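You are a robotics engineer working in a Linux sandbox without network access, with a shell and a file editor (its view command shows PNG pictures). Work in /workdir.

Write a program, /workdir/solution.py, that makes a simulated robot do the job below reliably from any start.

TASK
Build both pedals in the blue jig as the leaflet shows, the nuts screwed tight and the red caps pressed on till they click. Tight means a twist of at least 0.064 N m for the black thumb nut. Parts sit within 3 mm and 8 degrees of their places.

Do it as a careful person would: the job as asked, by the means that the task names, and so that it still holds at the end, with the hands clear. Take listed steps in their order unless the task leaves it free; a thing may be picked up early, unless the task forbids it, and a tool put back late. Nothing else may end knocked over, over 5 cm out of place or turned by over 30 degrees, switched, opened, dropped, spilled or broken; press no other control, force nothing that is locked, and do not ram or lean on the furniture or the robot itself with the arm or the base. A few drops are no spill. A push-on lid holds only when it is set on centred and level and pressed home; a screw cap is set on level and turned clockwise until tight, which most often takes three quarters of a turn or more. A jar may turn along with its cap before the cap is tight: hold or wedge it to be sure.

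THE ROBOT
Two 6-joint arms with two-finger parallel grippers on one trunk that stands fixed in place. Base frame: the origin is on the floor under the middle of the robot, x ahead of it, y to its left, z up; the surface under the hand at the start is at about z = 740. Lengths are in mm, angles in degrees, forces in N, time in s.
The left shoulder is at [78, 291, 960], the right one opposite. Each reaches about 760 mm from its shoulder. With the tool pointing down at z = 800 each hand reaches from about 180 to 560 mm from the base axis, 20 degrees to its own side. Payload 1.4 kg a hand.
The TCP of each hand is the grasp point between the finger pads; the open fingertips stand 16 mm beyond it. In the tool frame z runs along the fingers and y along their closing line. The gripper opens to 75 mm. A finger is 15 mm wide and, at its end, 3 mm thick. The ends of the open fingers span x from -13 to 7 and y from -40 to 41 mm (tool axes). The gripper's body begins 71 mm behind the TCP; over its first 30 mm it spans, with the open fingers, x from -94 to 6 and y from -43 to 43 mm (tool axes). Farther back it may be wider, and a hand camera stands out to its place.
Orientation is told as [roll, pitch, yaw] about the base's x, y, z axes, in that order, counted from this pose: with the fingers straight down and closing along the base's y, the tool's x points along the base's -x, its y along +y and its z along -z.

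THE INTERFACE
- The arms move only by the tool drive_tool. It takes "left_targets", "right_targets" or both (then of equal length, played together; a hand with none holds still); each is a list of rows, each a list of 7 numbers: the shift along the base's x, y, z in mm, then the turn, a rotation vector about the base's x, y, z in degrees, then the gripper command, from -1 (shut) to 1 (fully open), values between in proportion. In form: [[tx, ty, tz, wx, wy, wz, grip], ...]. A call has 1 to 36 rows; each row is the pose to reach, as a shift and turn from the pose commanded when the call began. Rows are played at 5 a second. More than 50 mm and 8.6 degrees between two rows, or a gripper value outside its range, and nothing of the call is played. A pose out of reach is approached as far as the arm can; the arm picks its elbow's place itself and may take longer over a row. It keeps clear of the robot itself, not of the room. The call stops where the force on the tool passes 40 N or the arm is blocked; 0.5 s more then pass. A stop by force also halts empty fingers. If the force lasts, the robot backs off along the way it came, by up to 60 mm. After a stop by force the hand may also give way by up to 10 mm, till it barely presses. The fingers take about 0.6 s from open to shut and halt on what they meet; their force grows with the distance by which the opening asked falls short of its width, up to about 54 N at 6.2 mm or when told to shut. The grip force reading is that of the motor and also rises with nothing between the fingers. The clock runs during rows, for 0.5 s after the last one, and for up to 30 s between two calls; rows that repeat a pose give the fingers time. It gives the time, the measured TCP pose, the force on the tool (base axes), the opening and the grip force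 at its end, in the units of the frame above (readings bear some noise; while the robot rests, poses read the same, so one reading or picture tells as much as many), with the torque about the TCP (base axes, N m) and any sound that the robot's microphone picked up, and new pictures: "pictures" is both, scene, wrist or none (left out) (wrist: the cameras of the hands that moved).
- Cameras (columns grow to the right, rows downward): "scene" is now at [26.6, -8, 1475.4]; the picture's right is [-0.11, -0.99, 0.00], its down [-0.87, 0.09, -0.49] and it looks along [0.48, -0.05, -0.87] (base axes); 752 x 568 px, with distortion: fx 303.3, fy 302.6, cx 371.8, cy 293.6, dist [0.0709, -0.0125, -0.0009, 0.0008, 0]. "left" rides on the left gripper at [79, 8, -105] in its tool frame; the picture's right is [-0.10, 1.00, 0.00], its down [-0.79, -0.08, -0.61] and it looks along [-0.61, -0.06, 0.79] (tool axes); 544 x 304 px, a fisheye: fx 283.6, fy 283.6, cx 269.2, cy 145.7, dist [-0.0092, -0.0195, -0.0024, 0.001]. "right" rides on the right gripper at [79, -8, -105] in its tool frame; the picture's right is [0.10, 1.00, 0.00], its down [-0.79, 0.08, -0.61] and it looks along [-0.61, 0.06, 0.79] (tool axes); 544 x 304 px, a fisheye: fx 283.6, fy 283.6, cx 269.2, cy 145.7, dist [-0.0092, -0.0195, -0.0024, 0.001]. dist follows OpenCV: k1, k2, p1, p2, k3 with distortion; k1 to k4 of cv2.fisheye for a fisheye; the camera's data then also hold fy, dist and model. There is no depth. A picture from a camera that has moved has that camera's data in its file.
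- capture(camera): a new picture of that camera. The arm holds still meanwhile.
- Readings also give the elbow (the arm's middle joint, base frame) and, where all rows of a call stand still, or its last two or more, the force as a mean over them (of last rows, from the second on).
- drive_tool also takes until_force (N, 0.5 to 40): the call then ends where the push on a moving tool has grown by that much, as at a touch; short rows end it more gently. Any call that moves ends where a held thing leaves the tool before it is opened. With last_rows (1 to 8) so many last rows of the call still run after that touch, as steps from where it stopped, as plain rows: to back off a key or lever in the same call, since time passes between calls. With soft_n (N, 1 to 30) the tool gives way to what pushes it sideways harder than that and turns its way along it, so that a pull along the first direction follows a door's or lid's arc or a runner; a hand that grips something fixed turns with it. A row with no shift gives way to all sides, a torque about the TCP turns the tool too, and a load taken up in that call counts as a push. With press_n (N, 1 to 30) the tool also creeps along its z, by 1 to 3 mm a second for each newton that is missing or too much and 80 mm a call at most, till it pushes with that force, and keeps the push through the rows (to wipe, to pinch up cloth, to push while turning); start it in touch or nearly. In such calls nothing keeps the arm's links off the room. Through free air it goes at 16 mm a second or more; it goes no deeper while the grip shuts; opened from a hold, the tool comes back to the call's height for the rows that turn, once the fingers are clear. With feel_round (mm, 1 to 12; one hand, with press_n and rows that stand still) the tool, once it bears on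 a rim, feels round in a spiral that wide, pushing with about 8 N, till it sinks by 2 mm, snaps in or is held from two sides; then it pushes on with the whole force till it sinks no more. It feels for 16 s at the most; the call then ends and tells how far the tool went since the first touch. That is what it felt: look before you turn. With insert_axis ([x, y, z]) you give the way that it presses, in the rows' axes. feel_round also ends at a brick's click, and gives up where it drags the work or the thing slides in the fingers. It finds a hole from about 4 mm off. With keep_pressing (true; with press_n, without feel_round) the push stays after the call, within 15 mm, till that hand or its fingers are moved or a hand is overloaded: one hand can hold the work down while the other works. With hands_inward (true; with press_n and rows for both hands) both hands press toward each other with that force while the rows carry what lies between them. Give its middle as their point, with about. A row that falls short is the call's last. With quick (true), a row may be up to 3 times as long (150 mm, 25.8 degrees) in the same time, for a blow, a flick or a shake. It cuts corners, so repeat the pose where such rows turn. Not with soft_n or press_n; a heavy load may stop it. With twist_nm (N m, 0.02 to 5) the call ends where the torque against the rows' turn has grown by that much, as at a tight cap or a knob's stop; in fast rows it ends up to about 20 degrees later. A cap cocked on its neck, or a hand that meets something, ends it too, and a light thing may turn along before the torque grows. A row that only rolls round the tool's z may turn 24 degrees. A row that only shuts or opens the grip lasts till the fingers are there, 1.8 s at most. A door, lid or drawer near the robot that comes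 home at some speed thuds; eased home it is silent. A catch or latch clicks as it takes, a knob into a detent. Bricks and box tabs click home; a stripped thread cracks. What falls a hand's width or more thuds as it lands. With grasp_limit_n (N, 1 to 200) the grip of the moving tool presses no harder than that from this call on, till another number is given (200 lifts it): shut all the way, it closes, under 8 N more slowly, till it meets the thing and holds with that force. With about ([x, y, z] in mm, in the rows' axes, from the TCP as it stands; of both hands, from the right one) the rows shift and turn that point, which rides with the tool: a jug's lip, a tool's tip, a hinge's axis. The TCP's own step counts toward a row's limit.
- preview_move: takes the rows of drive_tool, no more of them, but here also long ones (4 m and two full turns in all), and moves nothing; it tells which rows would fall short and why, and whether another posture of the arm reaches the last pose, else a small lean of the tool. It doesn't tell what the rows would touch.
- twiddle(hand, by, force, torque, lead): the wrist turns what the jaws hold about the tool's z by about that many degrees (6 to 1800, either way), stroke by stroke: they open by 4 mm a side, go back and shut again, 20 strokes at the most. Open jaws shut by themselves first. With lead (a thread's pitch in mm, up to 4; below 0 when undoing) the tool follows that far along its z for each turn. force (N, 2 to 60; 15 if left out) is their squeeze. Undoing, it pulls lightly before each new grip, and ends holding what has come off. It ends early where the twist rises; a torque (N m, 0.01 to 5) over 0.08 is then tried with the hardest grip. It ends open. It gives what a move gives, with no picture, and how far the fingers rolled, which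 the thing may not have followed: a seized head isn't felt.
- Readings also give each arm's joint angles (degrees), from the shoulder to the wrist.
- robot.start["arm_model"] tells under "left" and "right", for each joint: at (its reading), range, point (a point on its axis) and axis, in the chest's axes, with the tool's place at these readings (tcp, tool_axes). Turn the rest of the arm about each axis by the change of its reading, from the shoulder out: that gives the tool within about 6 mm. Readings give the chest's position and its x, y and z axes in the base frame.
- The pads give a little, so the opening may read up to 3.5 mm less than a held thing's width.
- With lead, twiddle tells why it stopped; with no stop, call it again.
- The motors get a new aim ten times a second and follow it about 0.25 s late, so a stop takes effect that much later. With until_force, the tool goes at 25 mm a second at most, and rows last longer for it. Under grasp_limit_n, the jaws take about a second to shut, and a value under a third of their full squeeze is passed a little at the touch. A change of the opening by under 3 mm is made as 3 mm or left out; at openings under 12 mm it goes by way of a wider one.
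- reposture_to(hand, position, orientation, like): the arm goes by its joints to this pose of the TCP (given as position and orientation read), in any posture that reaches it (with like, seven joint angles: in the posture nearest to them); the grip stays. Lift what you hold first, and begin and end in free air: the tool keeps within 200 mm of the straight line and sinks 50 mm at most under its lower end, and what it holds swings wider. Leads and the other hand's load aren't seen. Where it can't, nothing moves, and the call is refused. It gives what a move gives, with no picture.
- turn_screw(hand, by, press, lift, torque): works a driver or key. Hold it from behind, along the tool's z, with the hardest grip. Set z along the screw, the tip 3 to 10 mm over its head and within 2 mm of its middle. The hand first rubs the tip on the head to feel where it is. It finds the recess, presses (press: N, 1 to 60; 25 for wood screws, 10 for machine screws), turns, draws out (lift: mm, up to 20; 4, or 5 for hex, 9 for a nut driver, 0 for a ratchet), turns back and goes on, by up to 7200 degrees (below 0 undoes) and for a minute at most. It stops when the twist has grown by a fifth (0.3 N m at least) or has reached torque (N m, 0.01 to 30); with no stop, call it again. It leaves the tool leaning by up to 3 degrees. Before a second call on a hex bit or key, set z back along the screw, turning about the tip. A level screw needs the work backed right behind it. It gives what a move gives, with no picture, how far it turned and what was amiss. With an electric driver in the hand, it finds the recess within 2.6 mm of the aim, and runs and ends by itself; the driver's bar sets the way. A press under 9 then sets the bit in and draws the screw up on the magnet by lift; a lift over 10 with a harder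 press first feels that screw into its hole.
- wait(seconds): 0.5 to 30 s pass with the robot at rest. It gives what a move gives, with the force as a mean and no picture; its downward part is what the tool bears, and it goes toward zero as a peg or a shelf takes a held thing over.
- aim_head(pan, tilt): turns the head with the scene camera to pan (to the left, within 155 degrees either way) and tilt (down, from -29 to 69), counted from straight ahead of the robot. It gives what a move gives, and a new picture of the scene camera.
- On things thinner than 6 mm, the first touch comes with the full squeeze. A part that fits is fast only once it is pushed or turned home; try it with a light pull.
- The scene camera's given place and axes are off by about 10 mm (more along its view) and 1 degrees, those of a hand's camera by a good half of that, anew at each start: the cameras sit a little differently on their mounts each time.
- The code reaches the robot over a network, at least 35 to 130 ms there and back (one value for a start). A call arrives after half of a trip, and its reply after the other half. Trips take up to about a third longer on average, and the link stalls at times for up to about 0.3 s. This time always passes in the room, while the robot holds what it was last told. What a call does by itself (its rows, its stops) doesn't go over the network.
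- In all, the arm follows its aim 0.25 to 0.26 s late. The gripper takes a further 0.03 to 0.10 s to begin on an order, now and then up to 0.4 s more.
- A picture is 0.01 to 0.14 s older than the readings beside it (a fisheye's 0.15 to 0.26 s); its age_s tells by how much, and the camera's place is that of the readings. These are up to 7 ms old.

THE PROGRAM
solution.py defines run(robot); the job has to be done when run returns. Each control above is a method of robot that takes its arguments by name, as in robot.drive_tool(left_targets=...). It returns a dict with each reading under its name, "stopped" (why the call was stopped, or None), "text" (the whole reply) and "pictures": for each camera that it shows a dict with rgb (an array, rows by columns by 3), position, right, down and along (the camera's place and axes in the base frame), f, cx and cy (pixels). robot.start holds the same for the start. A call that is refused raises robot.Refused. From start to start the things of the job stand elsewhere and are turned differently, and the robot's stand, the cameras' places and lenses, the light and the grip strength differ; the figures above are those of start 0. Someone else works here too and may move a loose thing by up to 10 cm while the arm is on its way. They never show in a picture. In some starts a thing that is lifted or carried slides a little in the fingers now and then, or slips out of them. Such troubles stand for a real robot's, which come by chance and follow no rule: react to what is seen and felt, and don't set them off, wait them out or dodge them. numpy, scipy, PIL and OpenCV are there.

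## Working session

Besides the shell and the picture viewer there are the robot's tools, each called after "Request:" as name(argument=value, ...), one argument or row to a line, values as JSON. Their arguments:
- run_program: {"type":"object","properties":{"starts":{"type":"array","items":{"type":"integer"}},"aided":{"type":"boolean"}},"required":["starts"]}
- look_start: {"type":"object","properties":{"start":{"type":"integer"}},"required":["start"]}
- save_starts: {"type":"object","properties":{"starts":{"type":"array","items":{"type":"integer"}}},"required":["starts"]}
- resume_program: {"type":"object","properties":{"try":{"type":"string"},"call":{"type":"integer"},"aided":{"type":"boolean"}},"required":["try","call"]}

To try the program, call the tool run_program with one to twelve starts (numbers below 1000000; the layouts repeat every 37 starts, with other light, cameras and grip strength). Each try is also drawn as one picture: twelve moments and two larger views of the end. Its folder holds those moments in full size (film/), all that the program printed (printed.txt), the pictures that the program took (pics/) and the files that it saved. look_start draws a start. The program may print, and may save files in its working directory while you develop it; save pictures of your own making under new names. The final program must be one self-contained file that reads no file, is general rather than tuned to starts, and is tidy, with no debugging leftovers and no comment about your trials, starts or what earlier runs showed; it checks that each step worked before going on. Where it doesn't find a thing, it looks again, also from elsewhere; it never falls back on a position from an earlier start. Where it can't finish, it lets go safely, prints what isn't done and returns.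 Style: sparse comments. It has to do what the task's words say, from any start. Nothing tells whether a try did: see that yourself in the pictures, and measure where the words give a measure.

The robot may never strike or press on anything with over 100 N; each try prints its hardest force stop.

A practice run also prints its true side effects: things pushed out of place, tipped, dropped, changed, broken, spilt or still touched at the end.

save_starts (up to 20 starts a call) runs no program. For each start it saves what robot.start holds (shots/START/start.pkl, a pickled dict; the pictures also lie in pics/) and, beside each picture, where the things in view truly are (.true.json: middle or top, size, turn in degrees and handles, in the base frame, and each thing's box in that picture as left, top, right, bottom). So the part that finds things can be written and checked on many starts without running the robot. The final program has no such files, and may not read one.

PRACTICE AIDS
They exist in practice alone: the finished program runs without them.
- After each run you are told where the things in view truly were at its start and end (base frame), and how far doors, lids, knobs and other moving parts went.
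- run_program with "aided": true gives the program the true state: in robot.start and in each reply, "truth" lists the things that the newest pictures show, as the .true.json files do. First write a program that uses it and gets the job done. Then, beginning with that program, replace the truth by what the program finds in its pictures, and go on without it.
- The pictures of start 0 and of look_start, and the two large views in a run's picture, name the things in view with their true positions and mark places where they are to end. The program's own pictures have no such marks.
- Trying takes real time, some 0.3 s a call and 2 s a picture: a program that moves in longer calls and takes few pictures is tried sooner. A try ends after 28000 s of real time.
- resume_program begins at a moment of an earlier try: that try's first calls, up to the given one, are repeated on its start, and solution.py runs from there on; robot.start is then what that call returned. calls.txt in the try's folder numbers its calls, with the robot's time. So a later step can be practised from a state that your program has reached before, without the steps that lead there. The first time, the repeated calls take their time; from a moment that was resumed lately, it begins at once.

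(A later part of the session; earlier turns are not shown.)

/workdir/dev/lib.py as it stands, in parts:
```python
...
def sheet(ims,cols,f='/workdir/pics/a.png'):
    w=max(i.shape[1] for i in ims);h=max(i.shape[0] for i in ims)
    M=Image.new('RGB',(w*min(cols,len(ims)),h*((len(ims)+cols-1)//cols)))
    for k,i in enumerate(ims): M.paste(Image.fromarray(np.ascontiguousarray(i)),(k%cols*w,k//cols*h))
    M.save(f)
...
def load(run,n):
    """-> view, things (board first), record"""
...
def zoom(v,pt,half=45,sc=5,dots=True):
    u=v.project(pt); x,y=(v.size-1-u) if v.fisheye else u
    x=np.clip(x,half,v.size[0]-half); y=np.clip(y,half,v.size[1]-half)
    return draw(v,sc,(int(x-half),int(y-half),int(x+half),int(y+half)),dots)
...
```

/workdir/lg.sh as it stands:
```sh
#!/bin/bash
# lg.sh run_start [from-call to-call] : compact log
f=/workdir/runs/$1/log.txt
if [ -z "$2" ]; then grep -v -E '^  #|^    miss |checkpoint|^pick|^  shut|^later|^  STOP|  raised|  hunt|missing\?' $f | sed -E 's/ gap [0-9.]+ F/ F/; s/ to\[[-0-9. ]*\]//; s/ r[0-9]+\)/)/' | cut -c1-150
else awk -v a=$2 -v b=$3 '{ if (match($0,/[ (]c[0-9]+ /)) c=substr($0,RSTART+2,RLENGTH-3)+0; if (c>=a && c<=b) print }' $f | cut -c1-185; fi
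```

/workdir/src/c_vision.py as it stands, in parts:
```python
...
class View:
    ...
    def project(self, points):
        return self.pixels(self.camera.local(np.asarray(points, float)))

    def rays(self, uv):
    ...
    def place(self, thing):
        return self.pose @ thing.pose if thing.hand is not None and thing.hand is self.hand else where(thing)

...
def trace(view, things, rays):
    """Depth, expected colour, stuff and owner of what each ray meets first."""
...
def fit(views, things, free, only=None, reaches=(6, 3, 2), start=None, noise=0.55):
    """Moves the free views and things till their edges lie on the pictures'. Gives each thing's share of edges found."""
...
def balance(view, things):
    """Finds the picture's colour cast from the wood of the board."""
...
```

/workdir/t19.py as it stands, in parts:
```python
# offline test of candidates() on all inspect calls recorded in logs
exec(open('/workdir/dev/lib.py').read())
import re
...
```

View /workdir/runs/025_start93/film.png

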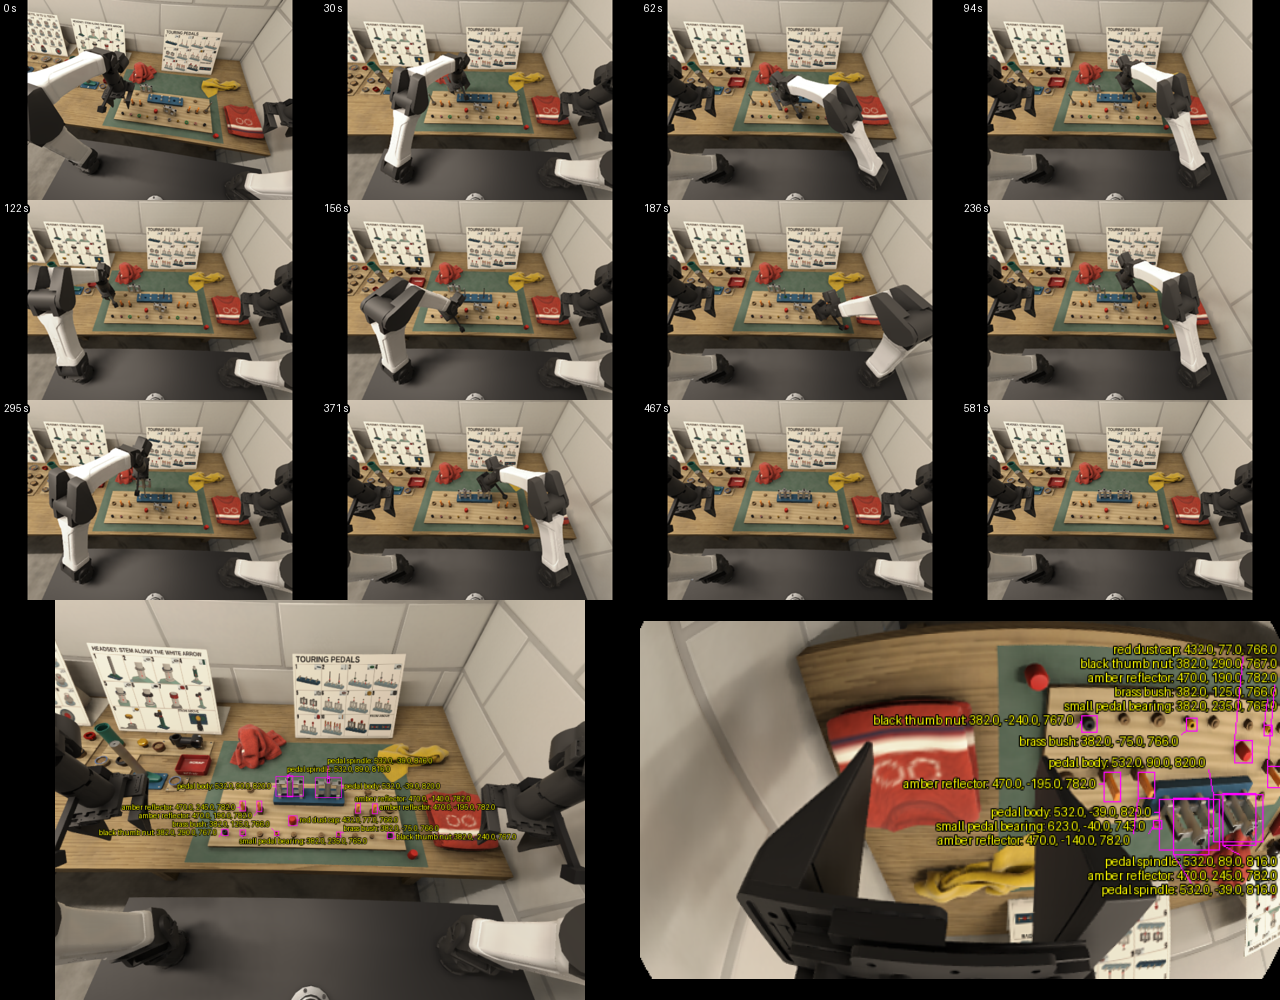

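```bash
cd /workdir; ./lg.sh 025_start93 200 237; echo; ./lg.sh 025_start45 314 400 | head -80
```

```text
== checkpoint (c200 t380 r501) {'drive_tool': 291, 'aim_head': 3, 'capture': 105}
route small bearing r(15,30)(15,30) g[0.0 3.0] d13 to[149.8 -64.0] 2.2  (c200 t380 r501)
pick small bearing [0.0 -210.0 10.0] r(15,30)(15,30) g[0.0 3.0] d13 to[149.8 -64.0] (c200 t380 r501)
  #68 c202 r 913 0.89 e[-0.2 0.1 0.6][-0.0 0.1 0.0] | small bearing 57 0.70 d[0.2 0.1 0.1][-0.1 0.3 -0.0]
  #69 c204 r 836 0.83 e[-0.6 -0.4 0.4][-0.0 0.1 -0.0] | small bearing 57 0.56 d[0.0 -0.0 0.1][-0.1 -0.0 0.0]
    miss 1.5 1.1 1.7 [0.1 -0.3 0.2] gap 26.2 F[0.2 -0.1 1.0] lag[1.4 1.6 1.4]
  #70 c206 r 834 0.84 e[-0.0 -0.1 0.2][-0.0 0.0 -0.0] | small bearing 57 0.61 d[0.0 -0.0 0.0][0.0 -0.0 0.0]
    miss 1.4 1.1 1.7 [0.1 -0.3 0.2] gap 26.2 F[0.1 -0.5 1.4] lag[1.0 1.5 1.6]
  #71 c208 r 820 0.83 e[-0.3 0.5 -0.1][0.0 -0.0 0.0] | small bearing 56 0.60 d[-0.1 0.1 -0.0][0.1 0.1 -0.0]
    miss 0.9 0.5 1.0 [0.1 -0.4 0.1] gap 26.2 F[0.3 0.4 1.4] lag[0.8 0.4 1.0]
  shut gap 16.1 F[1.1 0.5 -0.3] lag[0.5 0.1 0.8]
  #72 c211 r 915 0.86 e[-0.2 0.1 -0.5][-0.1 0.1 0.0] | small bearing 39 0.39 d[-0.7 -0.0 -0.4][0.0 0.5 -0.0]
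  #73 c214 r 855 0.80 e[0.8 -0.6 0.6][0.1 -0.2 -0.0] | small bearing 39 0.33 d[0.0 0.0 0.0][0.0 0.2 -0.0] | body 309 0.85 d[0.1 -0.5 -0.1][0.2 -0.5 0.1]
    SLID [0.5 0.4 -6.9][-1.6 24.0 5.2] 0.62
    miss -0.4 0.1 7.2 [-1.8 24.7 0.1] gap 16.1 F[-6.5 -2.8 -1.0] lag[-0.6 0.1 0.2]
  #74 c216 r 608 0.74 e[0.7 -0.8 -1.0][-0.0 0.2 -0.1] | small bearing 33 0.42 d[1.0 -0.0 0.7][0.2 -1.2 -0.6] | body 233 0.81 d[0.4 0.1 0.1][-0.4 1.1 -0.1]
    miss -0.3 0.3 -1.2 [0.5 -2.7 -0.5] gap 15.9 F[4.9 2.1 -0.4] lag[1.7 1.7 1.6]
  #75 c218 r 632 0.77 e[-0.1 1.3 0.2][0.1 0.0 0.2] | small bearing 32 0.44 d[-0.4 0.0 -0.3][-0.2 2.0 0.6] | body 243 0.78 d[-0.6 0.0 -0.1][0.4 -1.0 -0.1]
    SLID [6.4 0.2 0.5][0.8 3.7 -3.9] 0.59
    miss 0.3 1.8 -3.8 [-5.0 5.5 -0.5] gap 15.9 F[-3.6 -1.1 0.7] lag[-0.1 -0.3 0.7]
  #76 c220 r 522 0.83 e[0.0 -0.3 -0.1][-0.0 0.1 -0.0] | small bearing 48 0.48 d[0.4 -0.1 0.2][-0.3 0.2 1.4] | body 214 0.77 d[0.0 -0.0 0.0][0.1 0.1 0.4]
    miss -1.3 -0.9 -2.4 [0.9 0.9 0.4] gap 15.9 F[-1.6 -1.0 -1.5] lag[-0.4 -0.8 -1.6]
  edge 22 at 17.0 [0.4 -1.5] gap 15.9 F[-0.2 -0.8 1.5] lag[0.7 -0.7 0.8]
  lowered [0.9 -0.5 12.9] gap 15.9 F[0.4 -0.1 0.8] lag[0.5 -0.0 1.3]
  #77 c224 r 523 0.72 e[0.9 -1.2 0.1][0.1 0.1 -0.2]
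  in seat small bearing [-0.1 0.4 9.3] 0.39 28 True
push small bearing right (30,30) h 9.3 (c225 t414 r568)
  #78 c228 r 828 0.81 e[-0.3 1.4 -0.4][0.1 -0.1 0.2] | body 271 0.78 d[0.3 0.3 0.1][-0.1 0.1 -0.1]
    missing? small bearing [149.4 -64.5 111.2] 46 0.09 1
    miss 0.1 1.4 1.8 [0.1 -0.3 0.4] gap 17.1 F[-1.1 -0.5 1.7] lag[-0.1 0.8 2.2]
  #79 c230 r 834 0.82 e[-0.1 0.2 -0.3][0.0 -0.1 0.0] | body 280 0.78 d[-0.0 -0.0 0.0][0.1 0.0 0.1]
    missing? small bearing [149.4 -64.5 111.2] 46 0.05 2
    miss -0.1 0.1 0.3 [0.0 -0.1 0.0] gap 17.1 F[0.0 -0.3 1.2] lag[-0.1 -0.2 0.4]
  press 6 [-4.2 -2.3 1.9][-0.8 1.3 0.0] gap 8.2 F[1.1 1.4 0.1] lag[0.3 0.5 0.6] 
  press 10 [0.9 1.2 -0.5][0.3 -0.3 0.1] gap 8.2 F[-1.7 0.1 10.7] lag[6.2 3.7 9.2] 
  #80 c236 r 850 0.80 e[0.9 -1.0 -0.4][0.0 -0.0 -0.0]
    missing? small bearing [149.4 -64.5 111.2] 46 0.07 3
  in seat small bearing [-0.5 0.0 9.2] 0.35 56 False

== checkpoint (c314 t678 r963) {'drive_tool': 538, 'aim_head': 4, 'capture': 157, 'wait': 1}
route small bearing r(15,15)(30,15) g[0.0 3.0] d12 to[149.8 -64.0] 1.0  (c314 t678 r966)
pick small bearing [0.0 -210.0 10.0] r(15,15)(30,15) g[0.0 3.0] d12 to[149.8 -64.0] (c314 t678 r966)
  #106 c316 r 838 0.89 e[0.2 0.0 -0.2][-0.0 0.0 -0.1] | small bearing 60 0.67 d[0.1 -0.0 0.0][-0.1 0.2 -0.0]
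  #107 c318 r 772 0.88 e[0.3 0.1 0.3][0.0 0.0 0.0] | small bearing 64 0.68 d[0.0 0.2 0.1][0.0 0.0 -0.0]
    miss 1.3 -1.0 1.3 [-0.2 -0.4 -0.3] gap 27.4 F[0.6 0.2 1.6] lag[1.3 -0.7 1.2]
  #108 c320 r 766 0.88 e[-0.2 0.3 -0.1][0.0 0.0 0.1] | small bearing 64 0.65 d[0.0 0.0 0.0][0.1 -0.0 0.0]
    miss 0.4 -0.8 -0.1 [-0.3 -0.3 -0.2] gap 27.4 F[-2.1 -0.5 1.2] lag[0.7 -1.1 0.1]
  shut gap 16.0 F[0.4 0.8 0.6] lag[1.0 0.0 0.3]
  #109 c323 r 833 0.87 e[0.1 -0.1 -0.3][-0.0 -0.0 0.0] | small bearing 43 0.72 d[-0.1 0.0 0.1][0.1 -0.4 -0.0]
  #110 c326 r 1100 0.84 e[-0.3 -0.2 -1.1][0.0 -0.0 -0.1] | small bearing 44 0.73 d[-0.1 0.0 0.1][0.2 0.3 -0.1] | body 373 0.70 d[0.0 0.2 0.1][0.1 -0.3 -0.0]
    miss -0.1 -0.3 -3.1 [-0.3 0.6 -0.0] gap 16.0 F[3.5 1.2 0.7] lag[-0.2 -0.4 -1.9]
  #111 c328 r 1097 0.84 e[-0.1 0.1 -0.5][0.1 -0.1 -0.0] | small bearing 44 0.76 d[0.0 -0.0 0.0][-0.1 -0.0 0.0] | body 373 0.68 d[0.0 -0.1 -0.0][-0.0 -0.0 0.0]
    miss 0.5 0.0 -1.9 [0.1 0.1 0.0] gap 16.0 F[5.0 2.6 0.6] lag[0.6 -0.3 -1.6]
  edge 22 at 15.5 [-0.0 -0.1] gap 16.0 F[2.2 0.3 0.8] lag[-0.1 0.1 -0.9]
  lowered [0.7 0.3 10.7] gap 16.0 F[1.8 1.1 0.8] lag[0.8 -0.2 0.1]
  #112 c332 r 1112 0.83 e[-0.3 -0.2 -0.0][-0.0 -0.1 0.0]
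  in seat small bearing [0.1 -0.1 -0.1] 0.91 24 True
== checkpoint (c333 t706 r1005) {'drive_tool': 564, 'aim_head': 4, 'capture': 167, 'wait': 1}
route small bearing r(15,25)(30,25) g[0.0 3.0] d12 to[149.8 64.0] 2.1  (c333 t706 r1007)
pick small bearing [0.0 210.0 10.0] r(15,25)(30,25) g[0.0 3.0] d12 to[149.8 64.0] (c333 t706 r1007)
  #113 c335 r 782 0.93 e[-0.1 0.5 0.1][-0.0 0.1 0.3] | small bearing 58 0.62 d[0.2 0.1 0.1][-0.2 0.2 0.0]
  #114 c337 r 728 0.85 e[-0.2 -0.0 0.1][-0.0 -0.0 0.1] | small bearing 57 0.61 d[0.0 -0.1 0.1][0.1 0.1 -0.0]
    miss -0.0 0.4 0.5 [0.0 0.0 0.1] gap 26.0 F[-1.6 -3.8 0.1] lag[-0.7 0.5 0.5]
  shut gap 16.2 F[1.6 3.6 1.2] lag[0.3 0.8 1.4]
  #115 c340 r 756 0.90 e[1.0 -1.2 -1.1][-0.2 0.1 -0.2] | small bearing 42 0.51 d[-0.4 0.1 -0.2][0.3 0.4 -0.3]
  #116 c343 r 862 0.90 e[0.1 -1.1 -0.4][-0.0 0.0 -0.1] | small bearing 39 0.41 d[0.1 -0.1 0.2][-0.0 -0.3 0.0] | body 358 0.72 d[0.5 -0.2 0.1][0.2 -0.3 -0.2]
    miss -0.4 -1.3 -0.5 [-0.1 -0.1 -0.3] gap 16.0 F[2.5 0.1 0.9] lag[0.3 -0.7 0.0]
  #117 c345 r 816 0.91 e[0.1 -0.1 -0.1][0.0 -0.1 -0.0] | small bearing 37 0.29 d[0.0 0.1 0.0][0.0 0.3 -0.0] | body 338 0.73 d[-0.0 -0.1 -0.0][-0.0 -0.0 0.0]
    miss 1.1 -0.2 1.2 [-0.0 -0.1 -0.3] gap 16.0 F[2.9 1.2 1.4] lag[0.8 0.1 1.3]
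  edge 22 at 15.3 [0.4 -0.3] gap 16.0 F[3.6 1.8 0.9] lag[0.2 0.0 -1.0]
  lowered [0.5 0.1 10.4] gap 16.0 F[2.6 2.1 -0.1] lag[0.5 -0.0 -0.3]
  #118 c349 r 918 0.89 e[-0.0 -0.1 -0.5][0.0 -0.0 -0.0]
  in seat small bearing [0.0 -0.0 0.0] 0.35 55 False
  #119 c352 r 1000 0.90 e[0.3 0.9 0.1][-0.1 -0.1 0.4]
  in seat small bearing [0.0 -0.0 0.0] 0.35 26 False
  #120 c354 r 645 0.90 e[0.0 -0.5 -0.1][0.1 0.1 -0.2]
  in seat small bearing [0.0 -0.0 0.0] 0.35 26 False
  #121 c357 l 663 0.88 e[-0.5 -1.2 0.0][-0.1 0.1 -0.0]
  in seat small bearing [0.0 -0.0 0.0] 0.35 23 False
  #122 c359 l 1076 0.84 e[0.4 0.9 -0.2][0.1 -0.1 -0.1]
  hunt small bearing [('0.32', '[141.0 204.0]'), ('0.28', '[115.0 252.0]'), ('0.28', '[143.0 288.0]')]
  #123 c361 l 836 0.87 e[0.9 1.2 -0.1][-0.0 0.0 0.1]
  inspect small bearing [149.8 63.4 30.0] -> [167.4 49.9 30.8] [-0.7 0.7 -0.3] merit 0.06 (0.08 -0.01 0.01) lead 0.06
  #124 c363 l 730 0.88 e[-0.2 -0.2 0.8][-0.1 0.0 0.1]
  inspect small bearing [165.4 51.9 29.8] -> [159.3 64.4 28.5] [1.0 -0.0 -0.0] merit 0.22 (0.23 0.00 0.01) lead 0.23
  #125 c366 r 764 0.85 e[-1.2 1.2 0.4][0.1 0.1 0.1]
  inspect small bearing [162.3 64.3 28.5] -> [157.6 53.2 28.5] [-0.1 1.0 -0.0] merit 0.01 (0.02 0.00 0.00) lead 0.24
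  #126 c369 l 729 0.90 e[0.2 -0.8 0.1][-0.1 0.1 -0.1]
  inspect small bearing [141.0 204.0 10.0] -> [121.5 193.6 7.3] [1.0 0.2 -0.1] merit 0.10 (0.04 0.17 0.02) lead 0.16
  #127 c371 l 583 0.94 e[0.1 -0.4 -0.3][0.0 0.1 -0.1]
  inspect small bearing [124.4 194.2 7.1] -> [92.4 225.7 26.2] [0.9 0.4 -0.2] merit 0.25 (0.14 0.32 0.04) lead 0.09
  #128 c373 l 862 0.85 e[0.2 0.6 0.3][-0.0 -0.0 0.1]
  inspect small bearing [95.1 226.8 25.7] -> [89.8 221.9 23.7] [0.5 -0.9 0.2] merit 0.16 (0.10 0.50 0.04) lead 0.09
  #129 c375 l 743 0.85 e[0.4 0.2 -0.1][-0.1 0.0 0.1]
  inspect small bearing [115.0 252.0 10.0] -> [105.6 238.0 16.0] [-1.0 -0.2 0.1] merit 0.21 (0.10 0.33 0.04) lead 0.28
  #130 c377 l 845 0.87 e[-0.8 -0.8 -0.5][0.1 0.1 -0.1]
  inspect small bearing [102.7 237.3 16.4] -> [86.0 223.1 26.6] [0.1 -1.0 0.0] merit 0.24 (0.02 0.64 0.08) lead 0.32
  #131 c379 l 965 0.86 e[0.2 0.1 0.1][0.1 -0.1 -0.1]
  inspect small bearing [86.2 220.1 26.6] -> [87.9 217.1 25.7] [-0.1 1.0 0.0] merit 0.31 (0.03 0.67 0.06) lead 0.34
  #132 c381 l 643 0.90 e[0.1 1.4 0.3][-0.0 -0.0 0.2]
  inspect small bearing [143.0 288.0 10.0] -> [124.3 266.0 8.5] [0.8 0.6 -0.0] merit 0.10 (0.04 0.18 0.02) lead 0.14
  #133 c383 l 504 0.90 e[-0.1 -0.9 -0.9][-0.4 0.2 0.2]
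  inspect small bearing [126.7 267.8 8.5] -> [119.5 264.2 8.5] [-0.3 -1.0 -0.0] merit -0.26 (0.05 -0.37 0.04) lead 0.11
  hunt small bearing [('0.17', '[121.0 78.0]'), ('0.17', '[103.0 -230.0]'), ('0.17', '[199.0 -12.0]')]
  #134 c387 l 741 0.89 e[-0.2 -0.3 -0.1][-0.0 -0.1 -0.1]
  #135 c389 l 1084 0.88 e[0.4 1.2 -0.8][0.3 -0.0 -0.0]
  inspect small bearing [121.0 78.0 30.0] -> [148.1 61.1 28.5] [0.3 1.0 0.0] merit -0.24 (0.00 0.00 0.00) lead 0.00
  #136 c392 r 646 0.86 e[0.3 0.3 0.2][0.0 -0.1 0.0]
  #137 c394 r 326 0.96 e[0.3 -1.1 -0.1][0.0 0.2 -0.1]
  inspect small bearing [103.0 -230.0 10.0] -> [91.6 -209.0 8.5] [-0.1 -1.0 -0.0] merit 0.12 (0.04 0.66 0.07) lead 0.05
  #138 c396 r 908 0.86 e[0.2 1.0 0.2][-0.1 -0.0 0.2]
  inspect small bearing [91.3 -212.0 8.5] -> [89.7 -215.5 21.1] [-0.4 -0.9 0.2] merit 0.15 (0.16 0.74 0.03) lead 0.22
  #139 c398 r 684 0.84 e[0.4 0.8 0.3][0.2 0.0 -0.3]
  inspect small bearing [88.4 -218.1 21.6] -> [91.1 -223.6 24.2] [0.1 1.0 -0.0] merit 0.17 (0.13 0.48 0.10) lead 0.50
  #140 c400 r 1187 0.87 e[-0.2 0.9 -0.5][-0.0 0.0 0.1]
```

```bash
cd /workdir; ./lg.sh 025_start40 260 415 | head -150
```

```text
== checkpoint (c260 t496 r715) {'drive_tool': 407, 'aim_head': 3, 'capture': 138}
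route small bearing r(15,25)(30,25) g[0.0 3.0] d12 to[149.8 -64.0] 2.0  (c260 t496 r716)
pick small bearing [0.0 -210.0 10.0] r(15,25)(30,25) g[0.0 3.0] d12 to[149.8 -64.0] (c260 t496 r716)
  #89 c262 r 849 0.87 e[0.6 -0.3 0.1][0.1 -0.0 -0.2] | small bearing 66 0.71 d[0.1 0.1 0.0][-0.2 0.2 -0.0]
  #90 c264 r 844 0.85 e[-0.5 0.8 0.2][0.0 0.1 0.1] | small bearing 101 0.55 d[0.2 -0.0 0.1][0.1 0.2 -0.0]
    miss 1.5 -0.3 2.6 [-0.1 -0.8 0.3] gap 26.2 F[-1.5 -0.2 1.4] lag[2.3 -0.3 2.2]
  #91 c266 r 849 0.83 e[0.0 0.3 0.1][-0.1 -0.1 -0.1] | small bearing 101 0.56 d[0.0 0.0 0.0][-0.2 -0.1 0.0]
    miss 1.7 -0.1 2.4 [0.2 -0.6 0.2] gap 26.2 F[-0.5 0.3 -0.2] lag[1.7 0.2 2.0]
  shut gap 16.1 F[-0.6 0.0 -0.5] lag[1.7 0.7 1.8]
  #92 c269 r 948 0.85 e[0.0 0.1 -0.4][0.0 -0.0 0.0] | small bearing 82 0.60 d[-1.5 -0.0 -0.8][0.1 0.4 -0.1]
  #93 c272 r 837 0.74 e[-0.3 -0.7 -0.6][-0.0 0.1 -0.1] | small bearing 78 0.51 d[0.0 0.0 0.1][-0.1 1.2 0.1] | body 272 0.86 d[0.3 -0.2 0.0][0.1 -0.3 0.4]
    miss 1.0 0.1 2.3 [-0.7 0.8 -0.2] gap 16.1 F[-2.1 -1.3 0.1] lag[0.7 0.9 2.8]
  edge 22 at 16.9 [1.6 0.2] gap 16.1 F[1.5 -0.2 0.9] lag[1.0 0.9 0.6]
  work in 0 10.3 gap 16.1 F[-3.3 -0.6 0.0] lag[0.1 0.5 1.9]
  lowered [1.8 0.9 10.3] gap 16.1 F[-3.3 -0.6 0.0] lag[0.1 0.5 1.9]
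  #94 c277 r 848 0.79 e[-0.3 0.8 -0.2][0.0 0.0 0.1]
  in seat small bearing [0.0 0.1 -0.1] 0.61 45 True
== checkpoint (c278 t526 r762) {'drive_tool': 440, 'aim_head': 3, 'capture': 146}
route small bearing l(15,30)(-15,30) g[0.0 3.0] d13 to[149.8 64.0] 2.2  (c278 t526 r763)
pick small bearing [0.0 210.0 10.0] l(15,30)(-15,30) g[0.0 3.0] d13 to[149.8 64.0] (c278 t526 r763)
  #95 c281 l 968 0.89 e[-0.6 -0.1 -0.0][-0.0 0.1 0.1] | small bearing 54 0.50 d[0.3 -0.1 0.2][-0.1 0.2 -0.0]
  #96 c283 l 872 0.83 e[0.0 0.4 -0.1][-0.0 0.0 0.0] | small bearing 53 0.43 d[-0.1 0.1 0.1][-0.0 0.0 0.0]
    miss -0.6 -1.7 0.9 [-0.0 0.0 -0.2] gap 25.5 F[0.4 0.0 1.0] lag[-1.2 -1.6 1.1]
  #97 c285 l 870 0.81 e[0.1 -0.0 0.1][-0.0 0.0 0.0] | small bearing 53 0.48 d[0.0 0.0 0.0][-0.1 0.0 0.0]
    miss -0.5 -1.6 0.1 [-0.0 0.0 -0.2] gap 25.5 F[0.1 0.5 1.0] lag[-1.0 -1.3 0.1]
  #98 c287 l 865 0.82 e[-0.4 -0.8 0.1][0.0 -0.0 -0.1] | small bearing 53 0.48 d[-0.0 -0.0 0.0][0.1 0.0 -0.0]
    miss -0.1 -1.2 -0.5 [-0.1 0.0 -0.3] gap 25.5 F[-0.9 -1.2 1.2] lag[-0.3 -0.5 -0.5]
  shut gap 16.3 F[-2.7 1.2 1.8] lag[-0.1 0.1 -0.7]
  #99 c290 l 905 0.88 e[-0.6 0.1 -0.3][0.0 -0.0 -0.0] | small bearing 38 0.31 d[-0.1 -0.1 -0.0][0.2 -0.2 -0.2]
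  #100 c293 l 976 0.85 e[1.0 1.3 -0.6][-0.0 -0.1 -0.1] | small bearing 41 0.21 d[-0.0 -0.1 -0.0][-0.1 -0.3 0.1] | body 408 0.73 d[0.2 -0.4 0.1][0.1 -0.4 0.1]
    miss -0.3 4.6 1.0 [-0.0 -0.0 -0.0] gap 16.3 F[-0.7 0.8 0.9] lag[0.4 2.6 1.6]
  #101 c295 l 984 0.84 e[0.2 0.2 -0.1][-0.1 0.0 -0.1] | small bearing 40 0.22 d[0.0 -0.0 0.0][0.0 -0.1 -0.0] | body 397 0.73 d[0.0 0.0 -0.0][-0.1 -0.1 -0.1]
    miss 1.4 1.0 0.2 [-0.0 -0.1 -0.2] gap 16.3 F[-3.8 3.1 -0.1] lag[1.5 0.3 0.2]
  #102 c297 l 1007 0.83 e[0.2 0.2 -0.5][-0.0 0.0 -0.0] | small bearing 39 0.15 d[0.0 0.0 0.0][0.1 0.3 -0.1] | body 410 0.71 d[-0.0 -0.0 0.0][0.0 -0.0 0.1]
    miss -0.1 0.6 -1.9 [0.0 0.5 -0.2] gap 16.3 F[2.1 -0.3 -0.1] lag[0.1 0.4 -1.5]
  #103 c299 l 997 0.84 e[-0.0 0.4 -0.1][-0.0 0.0 0.1] | small bearing 39 0.15 d[0.0 0.1 0.0][0.1 0.1 -0.1] | body 408 0.71 d[0.0 0.0 0.0][-0.0 0.1 -0.1]
    miss 0.4 0.1 -2.0 [-0.0 0.4 0.1] gap 16.3 F[2.6 -1.4 0.5] lag[0.5 -0.4 -1.9]
  #104 c301 l 975 0.50 e[-1.5 0.4 -0.2][-0.5 0.1 0.4] | small bearing 41 0.23 d[-0.1 0.1 -0.1][0.1 0.1 -0.2]
  edge 22 at 20.4 [6.6 0.7] gap 16.3 F[4.2 -2.3 5.6] lag[5.7 -3.1 4.1]
  lowered [7.1 -2.6 19.8] gap 16.3 F[1.7 -1.3 7.4] lag[6.7 -3.1 7.7]
  #105 c304 l 972 0.84 e[0.3 -0.4 0.7][-0.1 -0.1 -0.1]
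    missing? small bearing [149.5 63.7 102.1] 28 0.00 1
  in seat small bearing [0.0 0.0 0.0] 0.35 54 False
  #106 c307 l 632 0.90 e[-0.6 -0.3 0.1][-0.0 0.1 0.1]
  in seat small bearing [0.0 0.0 0.0] 0.35 31 False
  #107 c309 l 958 0.90 e[-0.0 0.0 -0.2][0.2 -0.1 -0.3]
  in seat small bearing [0.0 0.0 0.0] 0.35 24 False
  #108 c312 r 630 0.86 e[-1.7 0.9 -0.6][0.1 0.1 0.1]
  in seat small bearing [0.0 0.0 0.0] 0.35 24 False
  #109 c314 r 1209 0.85 e[0.7 -0.2 -0.2][-0.1 -0.1 0.0]
  hunt small bearing [('0.40', '[293.0 220.0]'), ('0.37', '[371.0 184.0]'), ('0.31', '[133.0 324.0]')]
  #110 c316 r 986 0.87 e[1.5 -1.1 -0.5][-0.4 0.0 0.2]
  inspect small bearing [149.5 63.7 30.0] -> [153.2 58.7 28.5] [0.1 1.0 0.0] merit -0.31 (0.00 0.00 0.00) lead 0.04
  #111 c319 l 708 0.91 e[-0.6 -2.8 -0.0][-0.3 0.2 -0.1]
  inspect small bearing [293.0 220.0 -2.0] -> [296.8 227.0 -3.5] [0.2 -1.0 -0.0] merit 0.23 (0.10 0.40 0.06) lead 0.16
  #112 c321 l 773 0.83 e[-0.4 -0.6 -0.4][-0.1 0.2 0.0]
  inspect small bearing [297.2 224.0 -3.5] -> [297.6 221.2 -3.5] [-0.1 1.0 0.0] merit 0.08 (0.04 0.26 0.06) lead 0.10
  #113 c323 l 416 0.95 e[-0.5 -1.0 -1.0][0.1 0.1 -0.0]
  inspect small bearing [297.1 224.2 -3.5] -> [308.9 228.1 -7.3] [-0.5 0.1 0.8] merit 0.02 (0.00 0.12 0.03) lead 0.05
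  #114 c326 l 586 0.82 e[-0.3 0.2 0.4][-0.2 0.1 0.3]
  inspect small bearing [371.0 184.0 -2.0] -> [395.0 197.6 -2.9] [1.0 -0.1 0.0] merit -0.12 (0.00 -0.08 0.04) lead 0.06
  #115 c328 l 555 0.86 e[0.1 -1.4 -0.4][-0.4 0.1 -0.3]
  inspect small bearing [133.0 324.0 -2.0] -> [130.7 312.8 -1.0] [-0.0 0.9 -0.4] merit 0.18 (0.54 -0.00 0.03) lead 0.59
  #116 c330 l 791 0.85 e[-0.7 -0.7 -0.7][-0.0 -0.0 0.2]
  inspect small bearing [130.6 315.5 -2.4] -> [112.0 276.6 -3.0] [-0.2 -0.5 0.9] merit -0.19 (0.00 0.47 0.00) lead 0.01
  hunt small bearing [('0.21', '[103.0 -228.0]'), ('0.19', '[103.0 -172.0]'), ('0.17', '[101.0 226.0]')]
  #117 c334 r 675 0.78 e[0.2 2.3 -0.4][0.0 0.0 0.3]
  #118 c336 r 735 0.85 e[0.0 2.7 -0.4][0.1 0.1 -0.1]
  inspect small bearing [103.0 -228.0 10.0] -> [90.3 -205.3 0.0] [0.0 -0.0 1.0] merit 0.41 (0.12 0.57 0.03) lead 0.17
  #119 c338 r 767 0.81 e[1.4 -0.6 0.3][-0.0 -0.1 -0.1]
  inspect small bearing [90.3 -205.3 3.0] -> [89.6 -221.3 19.7] [-0.4 0.0 0.9] merit 0.27 (0.14 0.66 0.07) lead 0.05
  #120 c340 r 570 0.86 e[1.0 1.8 0.8][0.1 0.1 -0.3]
  inspect small bearing [88.5 -221.2 22.5] -> [90.7 -221.3 25.8] [-0.1 1.0 -0.1] merit 0.19 (0.16 0.56 0.08) lead 0.00
  #121 c342 r 740 0.77 e[-0.5 1.7 -0.3][0.1 0.0 0.4]
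  #122 c344 r 774 0.87 e[0.8 -1.1 -0.5][-0.2 -0.1 -0.1]
  inspect small bearing [103.0 -172.0 10.0] -> [85.7 -160.4 15.2] [-0.1 -0.2 1.0] merit 0.01 (0.07 0.66 0.07) lead 0.00
  #123 c347 l 757 0.86 e[-0.2 -1.1 0.3][-0.2 0.0 0.2]
  #124 c349 l 1047 0.88 e[0.6 0.4 -0.4][0.1 -0.1 -0.1]
  inspect small bearing [101.0 226.0 10.0] -> [94.7 229.3 16.4] [0.1 1.0 -0.3] merit 0.14 (0.02 0.48 0.09) lead 0.06
  #125 c351 l 624 0.89 e[-0.4 -0.7 -0.5][-0.1 0.3 -0.0]
  inspect small bearing [94.9 232.1 15.5] -> [89.1 223.9 23.8] [0.3 -0.9 0.4] merit 0.15 (0.02 0.59 0.03) lead 0.37
  #126 c353 l 940 0.89 e[-0.3 0.4 -0.4][0.0 0.0 -0.0]
  inspect small bearing [90.0 221.3 24.9] -> [88.9 227.7 24.6] [-0.0 -1.0 -0.0] merit 0.21 (0.15 0.29 0.04) lead 0.13
  #127 c355 l 1025 0.87 e[0.4 0.0 -0.4][0.2 -0.2 -0.2]
  hunt small bearing [('0.34', '[327.0 166.0]'), ('0.33', '[365.0 120.0]'), ('0.31', '[363.0 184.0]')]
  #128 c357 l 652 0.85 e[0.1 0.7 0.8][-0.1 0.1 0.3]
  inspect small bearing [327.0 166.0 -2.0] -> [356.7 179.2 5.7] [-1.0 0.2 0.1] merit -0.00 (0.00 0.13 0.04) lead 0.03
  #129 c359 l 521 0.79 e[-0.9 -2.2 0.3][-0.0 0.1 -0.2]
  inspect small bearing [365.0 120.0 -2.0] -> [396.6 121.1 -3.5] [-0.2 1.0 -0.0] merit 0.23 (0.23 0.12 0.04) lead 0.09
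  #130 c361 l 433 0.85 e[-0.9 1.2 -0.8][0.0 0.2 0.3]
  inspect small bearing [396.0 124.1 -3.5] -> [395.8 120.0 -1.3] [-0.1 1.0 0.2] merit 0.09 (0.14 0.04 0.04) lead 0.02
  #131 c363 l 670 0.75 e[0.3 -1.4 1.2][0.1 -0.2 0.1]
  inspect small bearing [395.4 122.9 -0.8] -> [395.2 124.8 -2.2] [-0.8 0.6 0.1] merit 0.08 (0.14 0.06 0.05) lead 0.14
  #132 c365 l 1011 0.92 e[0.9 1.3 -0.3][-0.0 0.0 0.0]
  hunt small bearing [('0.26', '[289.0 226.0]'), ('0.25', '[109.0 234.0]'), ('0.24', '[59.0 -406.0]')]
  #133 c368 r 363 0.87 e[0.9 2.3 -0.3][0.0 -0.0 0.1]
  inspect small bearing [59.0 -406.0 -2.0] -> [80.1 -421.6 0.5] [-0.5 -0.9 0.2] merit 0.06 (0.01 0.18 0.03) lead 0.06
  #134 c370 r 649 0.81 e[0.3 1.2 -1.0][-0.1 0.1 -0.4]
  inspect small bearing [78.7 -424.2 1.1] -> [74.7 -442.8 -10.4] [-0.1 0.4 0.9] merit 0.17 (0.19 0.26 0.09) lead 0.18
  #135 c372 r 156 0.79 e[0.2 0.3 -1.0][0.2 -0.1 -0.1]
  inspect small bearing [74.3 -441.7 -7.7] -> [75.2 -441.0 -12.0] [0.0 0.0 1.0] merit 0.09 (0.11 0.18 0.06) lead 0.01
  #136 c374 r 725 0.79 e[0.6 1.2 0.6][-0.0 -0.1 0.1]
  hunt small bearing [('0.39', '[141.0 206.0]'), ('0.36', '[95.0 278.0]'), ('0.32', '[99.0 -186.0]')]
  #137 c377 l 701 0.89 e[-0.3 -1.4 0.1][-0.0 0.1 -0.0]
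  inspect small bearing [141.0 206.0 10.0] -> [172.8 219.5 10.1] [0.9 0.3 -0.0] merit -0.27 (0.08 0.00 0.02) lead 0.04
  #138 c379 l 597 0.84 e[0.1 0.0 -0.1][-0.1 0.1 0.0]
  inspect small bearing [95.0 278.0 10.0] -> [99.1 276.9 4.9] [-0.6 0.8 -0.1] merit -0.07 (0.00 0.74 0.01) lead 0.04
  #139 c381 l 678 0.84 e[-0.1 0.4 -0.3][-0.1 -0.0 0.1]
  hunt small bearing [('0.31', '[151.0 -192.0]'), ('0.28', '[287.0 238.0]'), ('0.26', '[147.0 164.0]')]
  #140 c384 r 616 0.88 e[0.1 0.7 0.2][-0.0 -0.1 0.1]
  inspect small bearing [151.0 -192.0 10.0] -> [176.4 -209.8 -7.5] [1.0 0.1 -0.2] merit -0.87 (0.00 -0.66 0.00) lead 0.04
  #141 c386 r 1250 0.80 e[0.8 -0.8 -0.5][-0.0 0.0 0.0]
  inspect small bearing [147.0 164.0 10.0] -> [109.9 196.3 15.1] [-0.2 1.0 -0.1] merit 0.30 (0.00 0.50 0.00) lead 0.33
  #142 c389 l 578 0.90 e[0.1 -1.2 -0.1][-0.1 0.1 -0.2]
  inspect small bearing [109.3 199.2 14.7] -> [105.9 198.4 7.7] [1.0 0.2 -0.2] merit 0.13 (0.00 0.22 0.00) lead 0.00
  #143 c391 l 559 0.86 e[-0.3 0.6 0.3][-0.1 0.1 0.2]
  inspect small bearing [108.8 199.0 7.2] -> [108.7 199.2 29.3] [1.0 0.1 -0.2] merit 0.12 (0.05 0.23 0.03) lead 0.19
  #144 c395 r 787 0.73 e[-1.0 0.5 -0.5][0.1 0.0 0.1]
  hunt small bearing [('0.34', '[127.0 176.0]'), ('0.30', '[85.0 236.0]'), ('0.27', '[163.0 -70.0]')]
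  #145 c399 l 731 0.87 e[-0.3 -1.2 0.9][-0.1 0.0 -0.2]
  inspect small bearing [127.0 176.0 10.0] -> [125.4 131.2 -3.0] [0.3 -0.6 0.7] merit -0.30 (0.21 -0.03 0.01) lead 0.01
  #146 c401 l 1097 0.86 e[1.0 0.9 -0.3][0.0 0.1 -0.0]
  inspect small bearing [163.0 -70.0 30.0] -> [159.5 -89.8 26.9] [-0.1 -1.0 0.1] merit 0.42 (0.01 0.83 0.05) lead 0.13
  #147 c403 l 1001 0.85 e[1.0 1.3 0.0][0.2 0.1 -0.2]
  inspect small bearing [159.1 -92.8 27.1] -> [152.5 -96.7 34.9] [0.3 -1.0 0.1] merit 0.54 (0.00 0.99 0.03) lead 0.26
  #148 c405 l 867 0.79 e[0.8 1.2 0.0][0.0 0.1 0.3]
  hunt small bearing [('0.30', '[313.0 204.0]'), ('0.26', '[165.0 64.0]'), ('0.22', '[129.0 -184.0]')]
  #149 c407 l 538 0.89 e[-0.5 -0.3 -0.1][-0.1 0.1 0.1]
  inspect small bearing [313.0 204.0 -2.0] -> [315.9 197.7 -3.9] [0.8 -0.6 -0.1] merit 0.23 (0.11 0.28 0.03) lead 0.25
  #150 c409 l 360 0.95 e[0.2 -0.4 0.8][0.2 0.0 0.1]
  inspect small bearing [318.2 195.8 -4.3] -> [317.7 193.9 -3.8] [1.0 -0.2 -0.2] merit 0.14 (0.08 0.26 0.05) lead 0.11
  #151 c411 l 596 0.88 e[-0.4 -0.5 0.0][-0.1 0.0 0.1]
  inspect small bearing [320.6 193.2 -4.4] -> [320.0 192.2 -3.5] [0.2 -1.0 -0.0] merit 0.06 (0.10 0.07 0.04) lead 0.06
  #152 c415 r 630 0.88 e[-0.9 0.1 -0.3][-0.0 -0.0 0.0]
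  inspect small bearing [129.0 -184.0 10.0] -> [91.2 -148.9 6.3] [-0.0 -0.1 1.0] merit 0.44 (0.12 0.58 0.02) lead 0.08
```

```bash
cd /workdir; export OMP_NUM_THREADS=1; cat > t20.py <<'E'
exec(open('/workdir/dev/lib.py').read())
ims=[]
for run,ns in (('025_start93',(71,72,73,74,76,77,78,80)),('025_start45',(109,111,112,115,117,118,119,121)),('025_start40',(92,93,94,99,103,104,105,107))):
    for n in ns:
        v,T,r=load(run,n)
        sb=[t for t in T if t.kind=='small bearing' and (t.hand is not None or t.free)]
        y=-64 if (run,n<(113 if run[-2:]=='45' else 95))[1] else 64
        p=v.place(sb[0])@(Z*3) if sb else np.array([149.8,y,110.])
        a=zoom(v,p,40,3,False).copy(); cv2.putText(a,run[-2:]+'#%d'%n,(3,16),0,.5,(255,255,0),1); ims.append(a)
sheet(ims,8)
E
python3 t20.py
```

```text
(no output)
```

View /workdir/pics/a.png

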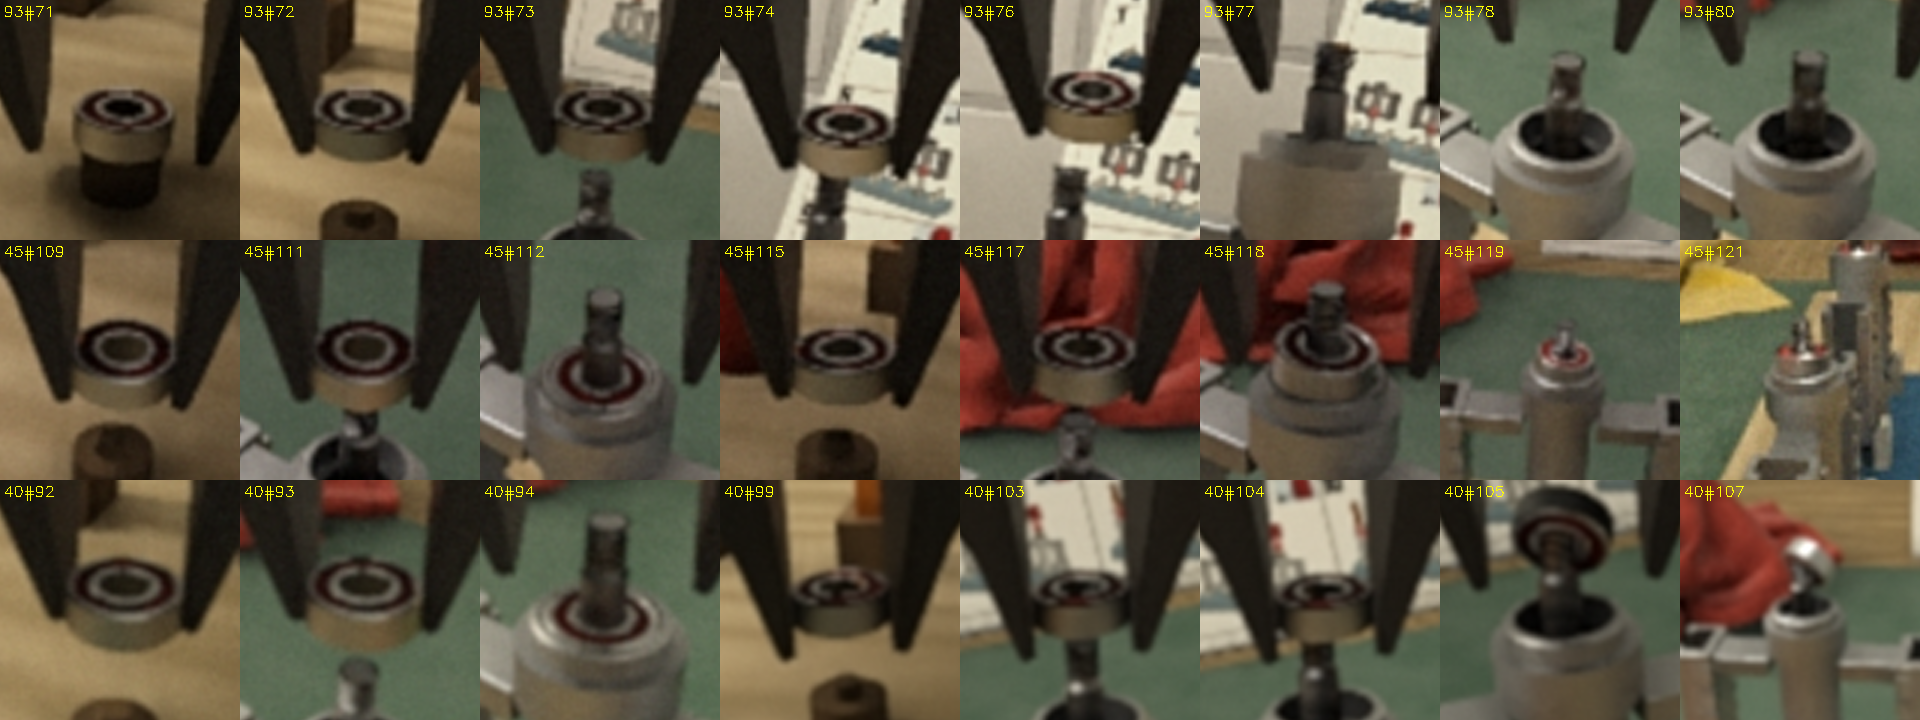

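```bash
cd /workdir; export OMP_NUM_THREADS=1; diff bak/src_r024/b_model.py src/b_model.py; for r in 021_start47 021_start52 021_start60 025_start62 025_start70 025_start44 025_start39; do echo $r; awk '/^pick small/{p=1} /in seat small/{print; p=0} p' runs/$r/log.txt | grep -o -E '^pick small bearing.{40}|small bearing [0-9]+ [0-9.]+|SLID.*|in seat.*' | sed 's/small bearing//' | tr '\n' ';' | sed 's/pick/\npick/g'; echo; done
```

```text
5c5
<  MAROON, DUSK, FINGER) = range(20)
---
>  PINK, MAROON, DUSK, FINGER) = range(21)
23a24
>     [(185, 125, 112), (150, 70, 62)],
74,75c75,76
<     top = [(r - rim, h, face), (bore + 1.3, h)] if face else []
<     return [Turned([(bore, 0), (r, 0), (r, h), *top, (bore, h), (bore, 0)], stuff)]
---
>     foot, top = ([(bore + 1.3, 0, face), (r - rim, 0)], [(r - rim, h, face), (bore + 1.3, h)]) if face else ([], [])
>     return [Turned([(bore, 0), *foot, (r, 0), (r, h), *top, (bore, h), (bore, 0)], stuff)]
102a104
> LIT = {**SHAPES, 'small bearing': ring_solids('small bearing', STEEL, PINK, 0.9)}  # as they look in the open
021_start47

pick  [0.0 -210.0 10.0] r(105,15)(45,15) g[0.; 54 0.69; 58 0.81; 43 0.69; 40 0.72; 38 0.72;in seat  [0.1 0.0 -0.1] 0.93 24 True;
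pick  [0.0 210.0 10.0] l(60,15)(-45,15) g[0.0; 55 0.62; 61 0.66; 45 0.68; 40 0.64;in seat  [0.1 -0.3 5.0] 0.57 58 True;in seat  [-0.1 -0.2 -0.2] 0.94 24 True;
021_start52

pick  [0.0 -210.0 10.0] r(15,30)(15,30) g[0.0; 58 0.67; 56 0.64; 40 0.44; 40 0.37; 41 0.41; 40 0.35;in seat  [-0.1 0.1 5.2] 0.40 87 True;in seat  [0.0 0.0 -0.2] 0.68 23 True;
pick  [0.0 210.0 10.0] l(15,30)(-30,30) g[0.0; 53 0.48; 53 0.54; 32 0.39; 35 0.28; 36 0.33; 36 0.27; 36 0.27; 36 0.30;in seat  [0.0 -0.0 0.0] 0.35 51 False;in seat  [0.0 -0.0 0.0] 0.35 33 False;in seat  [-0.0 0.1 11.3] 0.36 24 True;in seat  [0.1 0.2 -0.2] 0.57 24 True;
021_start60

pick  [0.0 -210.0 10.0] r(75,15)(-45,15) g[0.; 61 0.68; 65 0.74; 39 0.79; 43 0.77; 44 0.76;in seat  [0.0 -0.2 5.5] 0.56 62 True;in seat  [0.1 0.0 -0.4] 0.88 24 True;
pick  [0.0 210.0 10.0] r(60,15)(45,15) g[0.0 ; 61 0.62; 65 0.64; 44 0.69; 46 0.82; 45 0.85;in seat  [0.1 0.2 5.0] 0.70 101 True;in seat  [0.1 0.1 -0.4] 0.98 22 True;
025_start62

pick  [0.0 -210.0 10.0] r(15,35)(30,35) g[0.0; 53 0.54; 48 0.51; 34 0.39; 35 0.25; 33 0.21; 31 0.28; 35 0.26;in seat  [-0.0 -0.0 -0.0] 0.35 43 False;in seat  [-0.0 -0.0 -0.0] 0.35 26 False;in seat  [0.1 -0.0 13.7] 0.44 26 True;in seat  [0.1 -0.1 -0.1] 0.67 24 True;
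pick  [0.0 210.0 10.0] l(15,30)(-15,30) g[0.0; 56 0.60; 54 0.53; 53 0.56; 35 0.43; 37 0.38; 38 0.36;in seat  [0.1 0.1 -0.3] 0.62 26 True;
025_start70

pick  [0.0 -210.0 10.0] r(15,30)(15,30) g[0.0; 53 0.67; 54 0.48; 40 0.37; 40 0.32; 40 0.24;in seat  [0.1 -0.0 -0.1] 0.60 26 True;
pick  [0.0 210.0 10.0] l(15,35)(-30,35) g[0.0; 55 0.60; 54 0.49; 34 0.39; 42 0.39; 42 0.36; 42 0.36; 41 0.37;in seat  [0.2 0.1 4.9] 0.47 78 True;in seat  [0.1 -0.0 -0.2] 0.81 23 True;
025_start44

pick  [0.0 -210.0 10.0] r(30,0)(120,0) g[0.0 ; 58 0.71; 73 0.56; 57 0.46; 54 0.44; 53 0.50; 52 0.46; 52 0.44;in seat  [-1.6 -0.7 4.1] 0.51 109 True;in seat  [-0.0 0.0 -0.3] 0.83 26 True;
pick  [0.0 210.0 10.0] r(75,15)(45,15) g[0.0 ; 60 0.62; 65 0.76; 40 0.61; 39 0.76; 41 0.78; 41 0.75;in seat  [0.1 0.0 -0.2] 0.89 26 True;
025_start39

pick  [0.0 -210.0 10.0] l(-75,40)(-30,40) g[0; 52 0.36; 41 0.34; 40 0.43; 36 0.34; 35 0.45; 34 0.42;SLID [1.8 0.1 1.0][-0.0 15.5 -0.1] 0.82; 50 0.66;in seat  [-0.2 -0.2 6.2] 0.61 70 True;in seat  [0.1 -0.1 -0.2] 0.55 27 True;
pick  [0.0 210.0 10.0] l(15,30)(-15,30) g[0.0; 55 0.67; 54 0.65; 34 0.57; 40 0.48; 39 0.49; 37 0.45; 40 0.43;in seat  [0.0 -0.2 -0.2] 0.76 25 True;
```

```bash
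cd /workdir; export OMP_NUM_THREADS=1; cat >> dev/lib.py <<'E'
def render(v,T,pt,half=30,sc=8):
    u=v.project(pt); x,y=(v.size-1-u) if v.fisheye else u
    x=int(np.clip(x,half,v.size[0]-half)-half); y=int(np.clip(y,half,v.size[1]-half)-half)
    g=np.stack(np.meshgrid(x+(np.arange(2*half*sc)+.5)/sc-.5,y+(np.arange(2*half*sc)+.5)/sc-.5),-1)
    if v.fisheye: g=v.size-1-g
    c=trace(v,T+v.riders,v.rays(g.reshape(-1,2)))[1]
    return np.clip(c,0,255).astype(np.uint8).reshape(2*half*sc,2*half*sc,3)
E
cat > t20.py <<'E'
exec(open('/workdir/dev/lib.py').read())
ims=[]
for run,ns in (('025_start93',(72,73)),('025_start45',(111,117)),('025_start40',(100,103))):
    for n in ns:
        v,T,r=load(run,n); balance(v,T)
        sb=[t for t in T if t.kind=='small bearing' and (t.hand is not None or t.free)][0]
        fit([v],T,[],only=[sb],reaches=(2,))
        p=v.place(sb)@(Z*3)
        for a in (zoom(v,p,26,6,False),zoom(v,p,26,6,True),render(v,T,p,26,6)):
            a=np.clip(a*1.5,0,255).astype(np.uint8); cv2.putText(a,run[-2:]+'#%d %.2f'%(n,sb.found),(3,16),0,.5,(255,255,0),1); ims.append(a)
sheet(ims,6)
E
python3 t20.py
```

```text
(no output)
```

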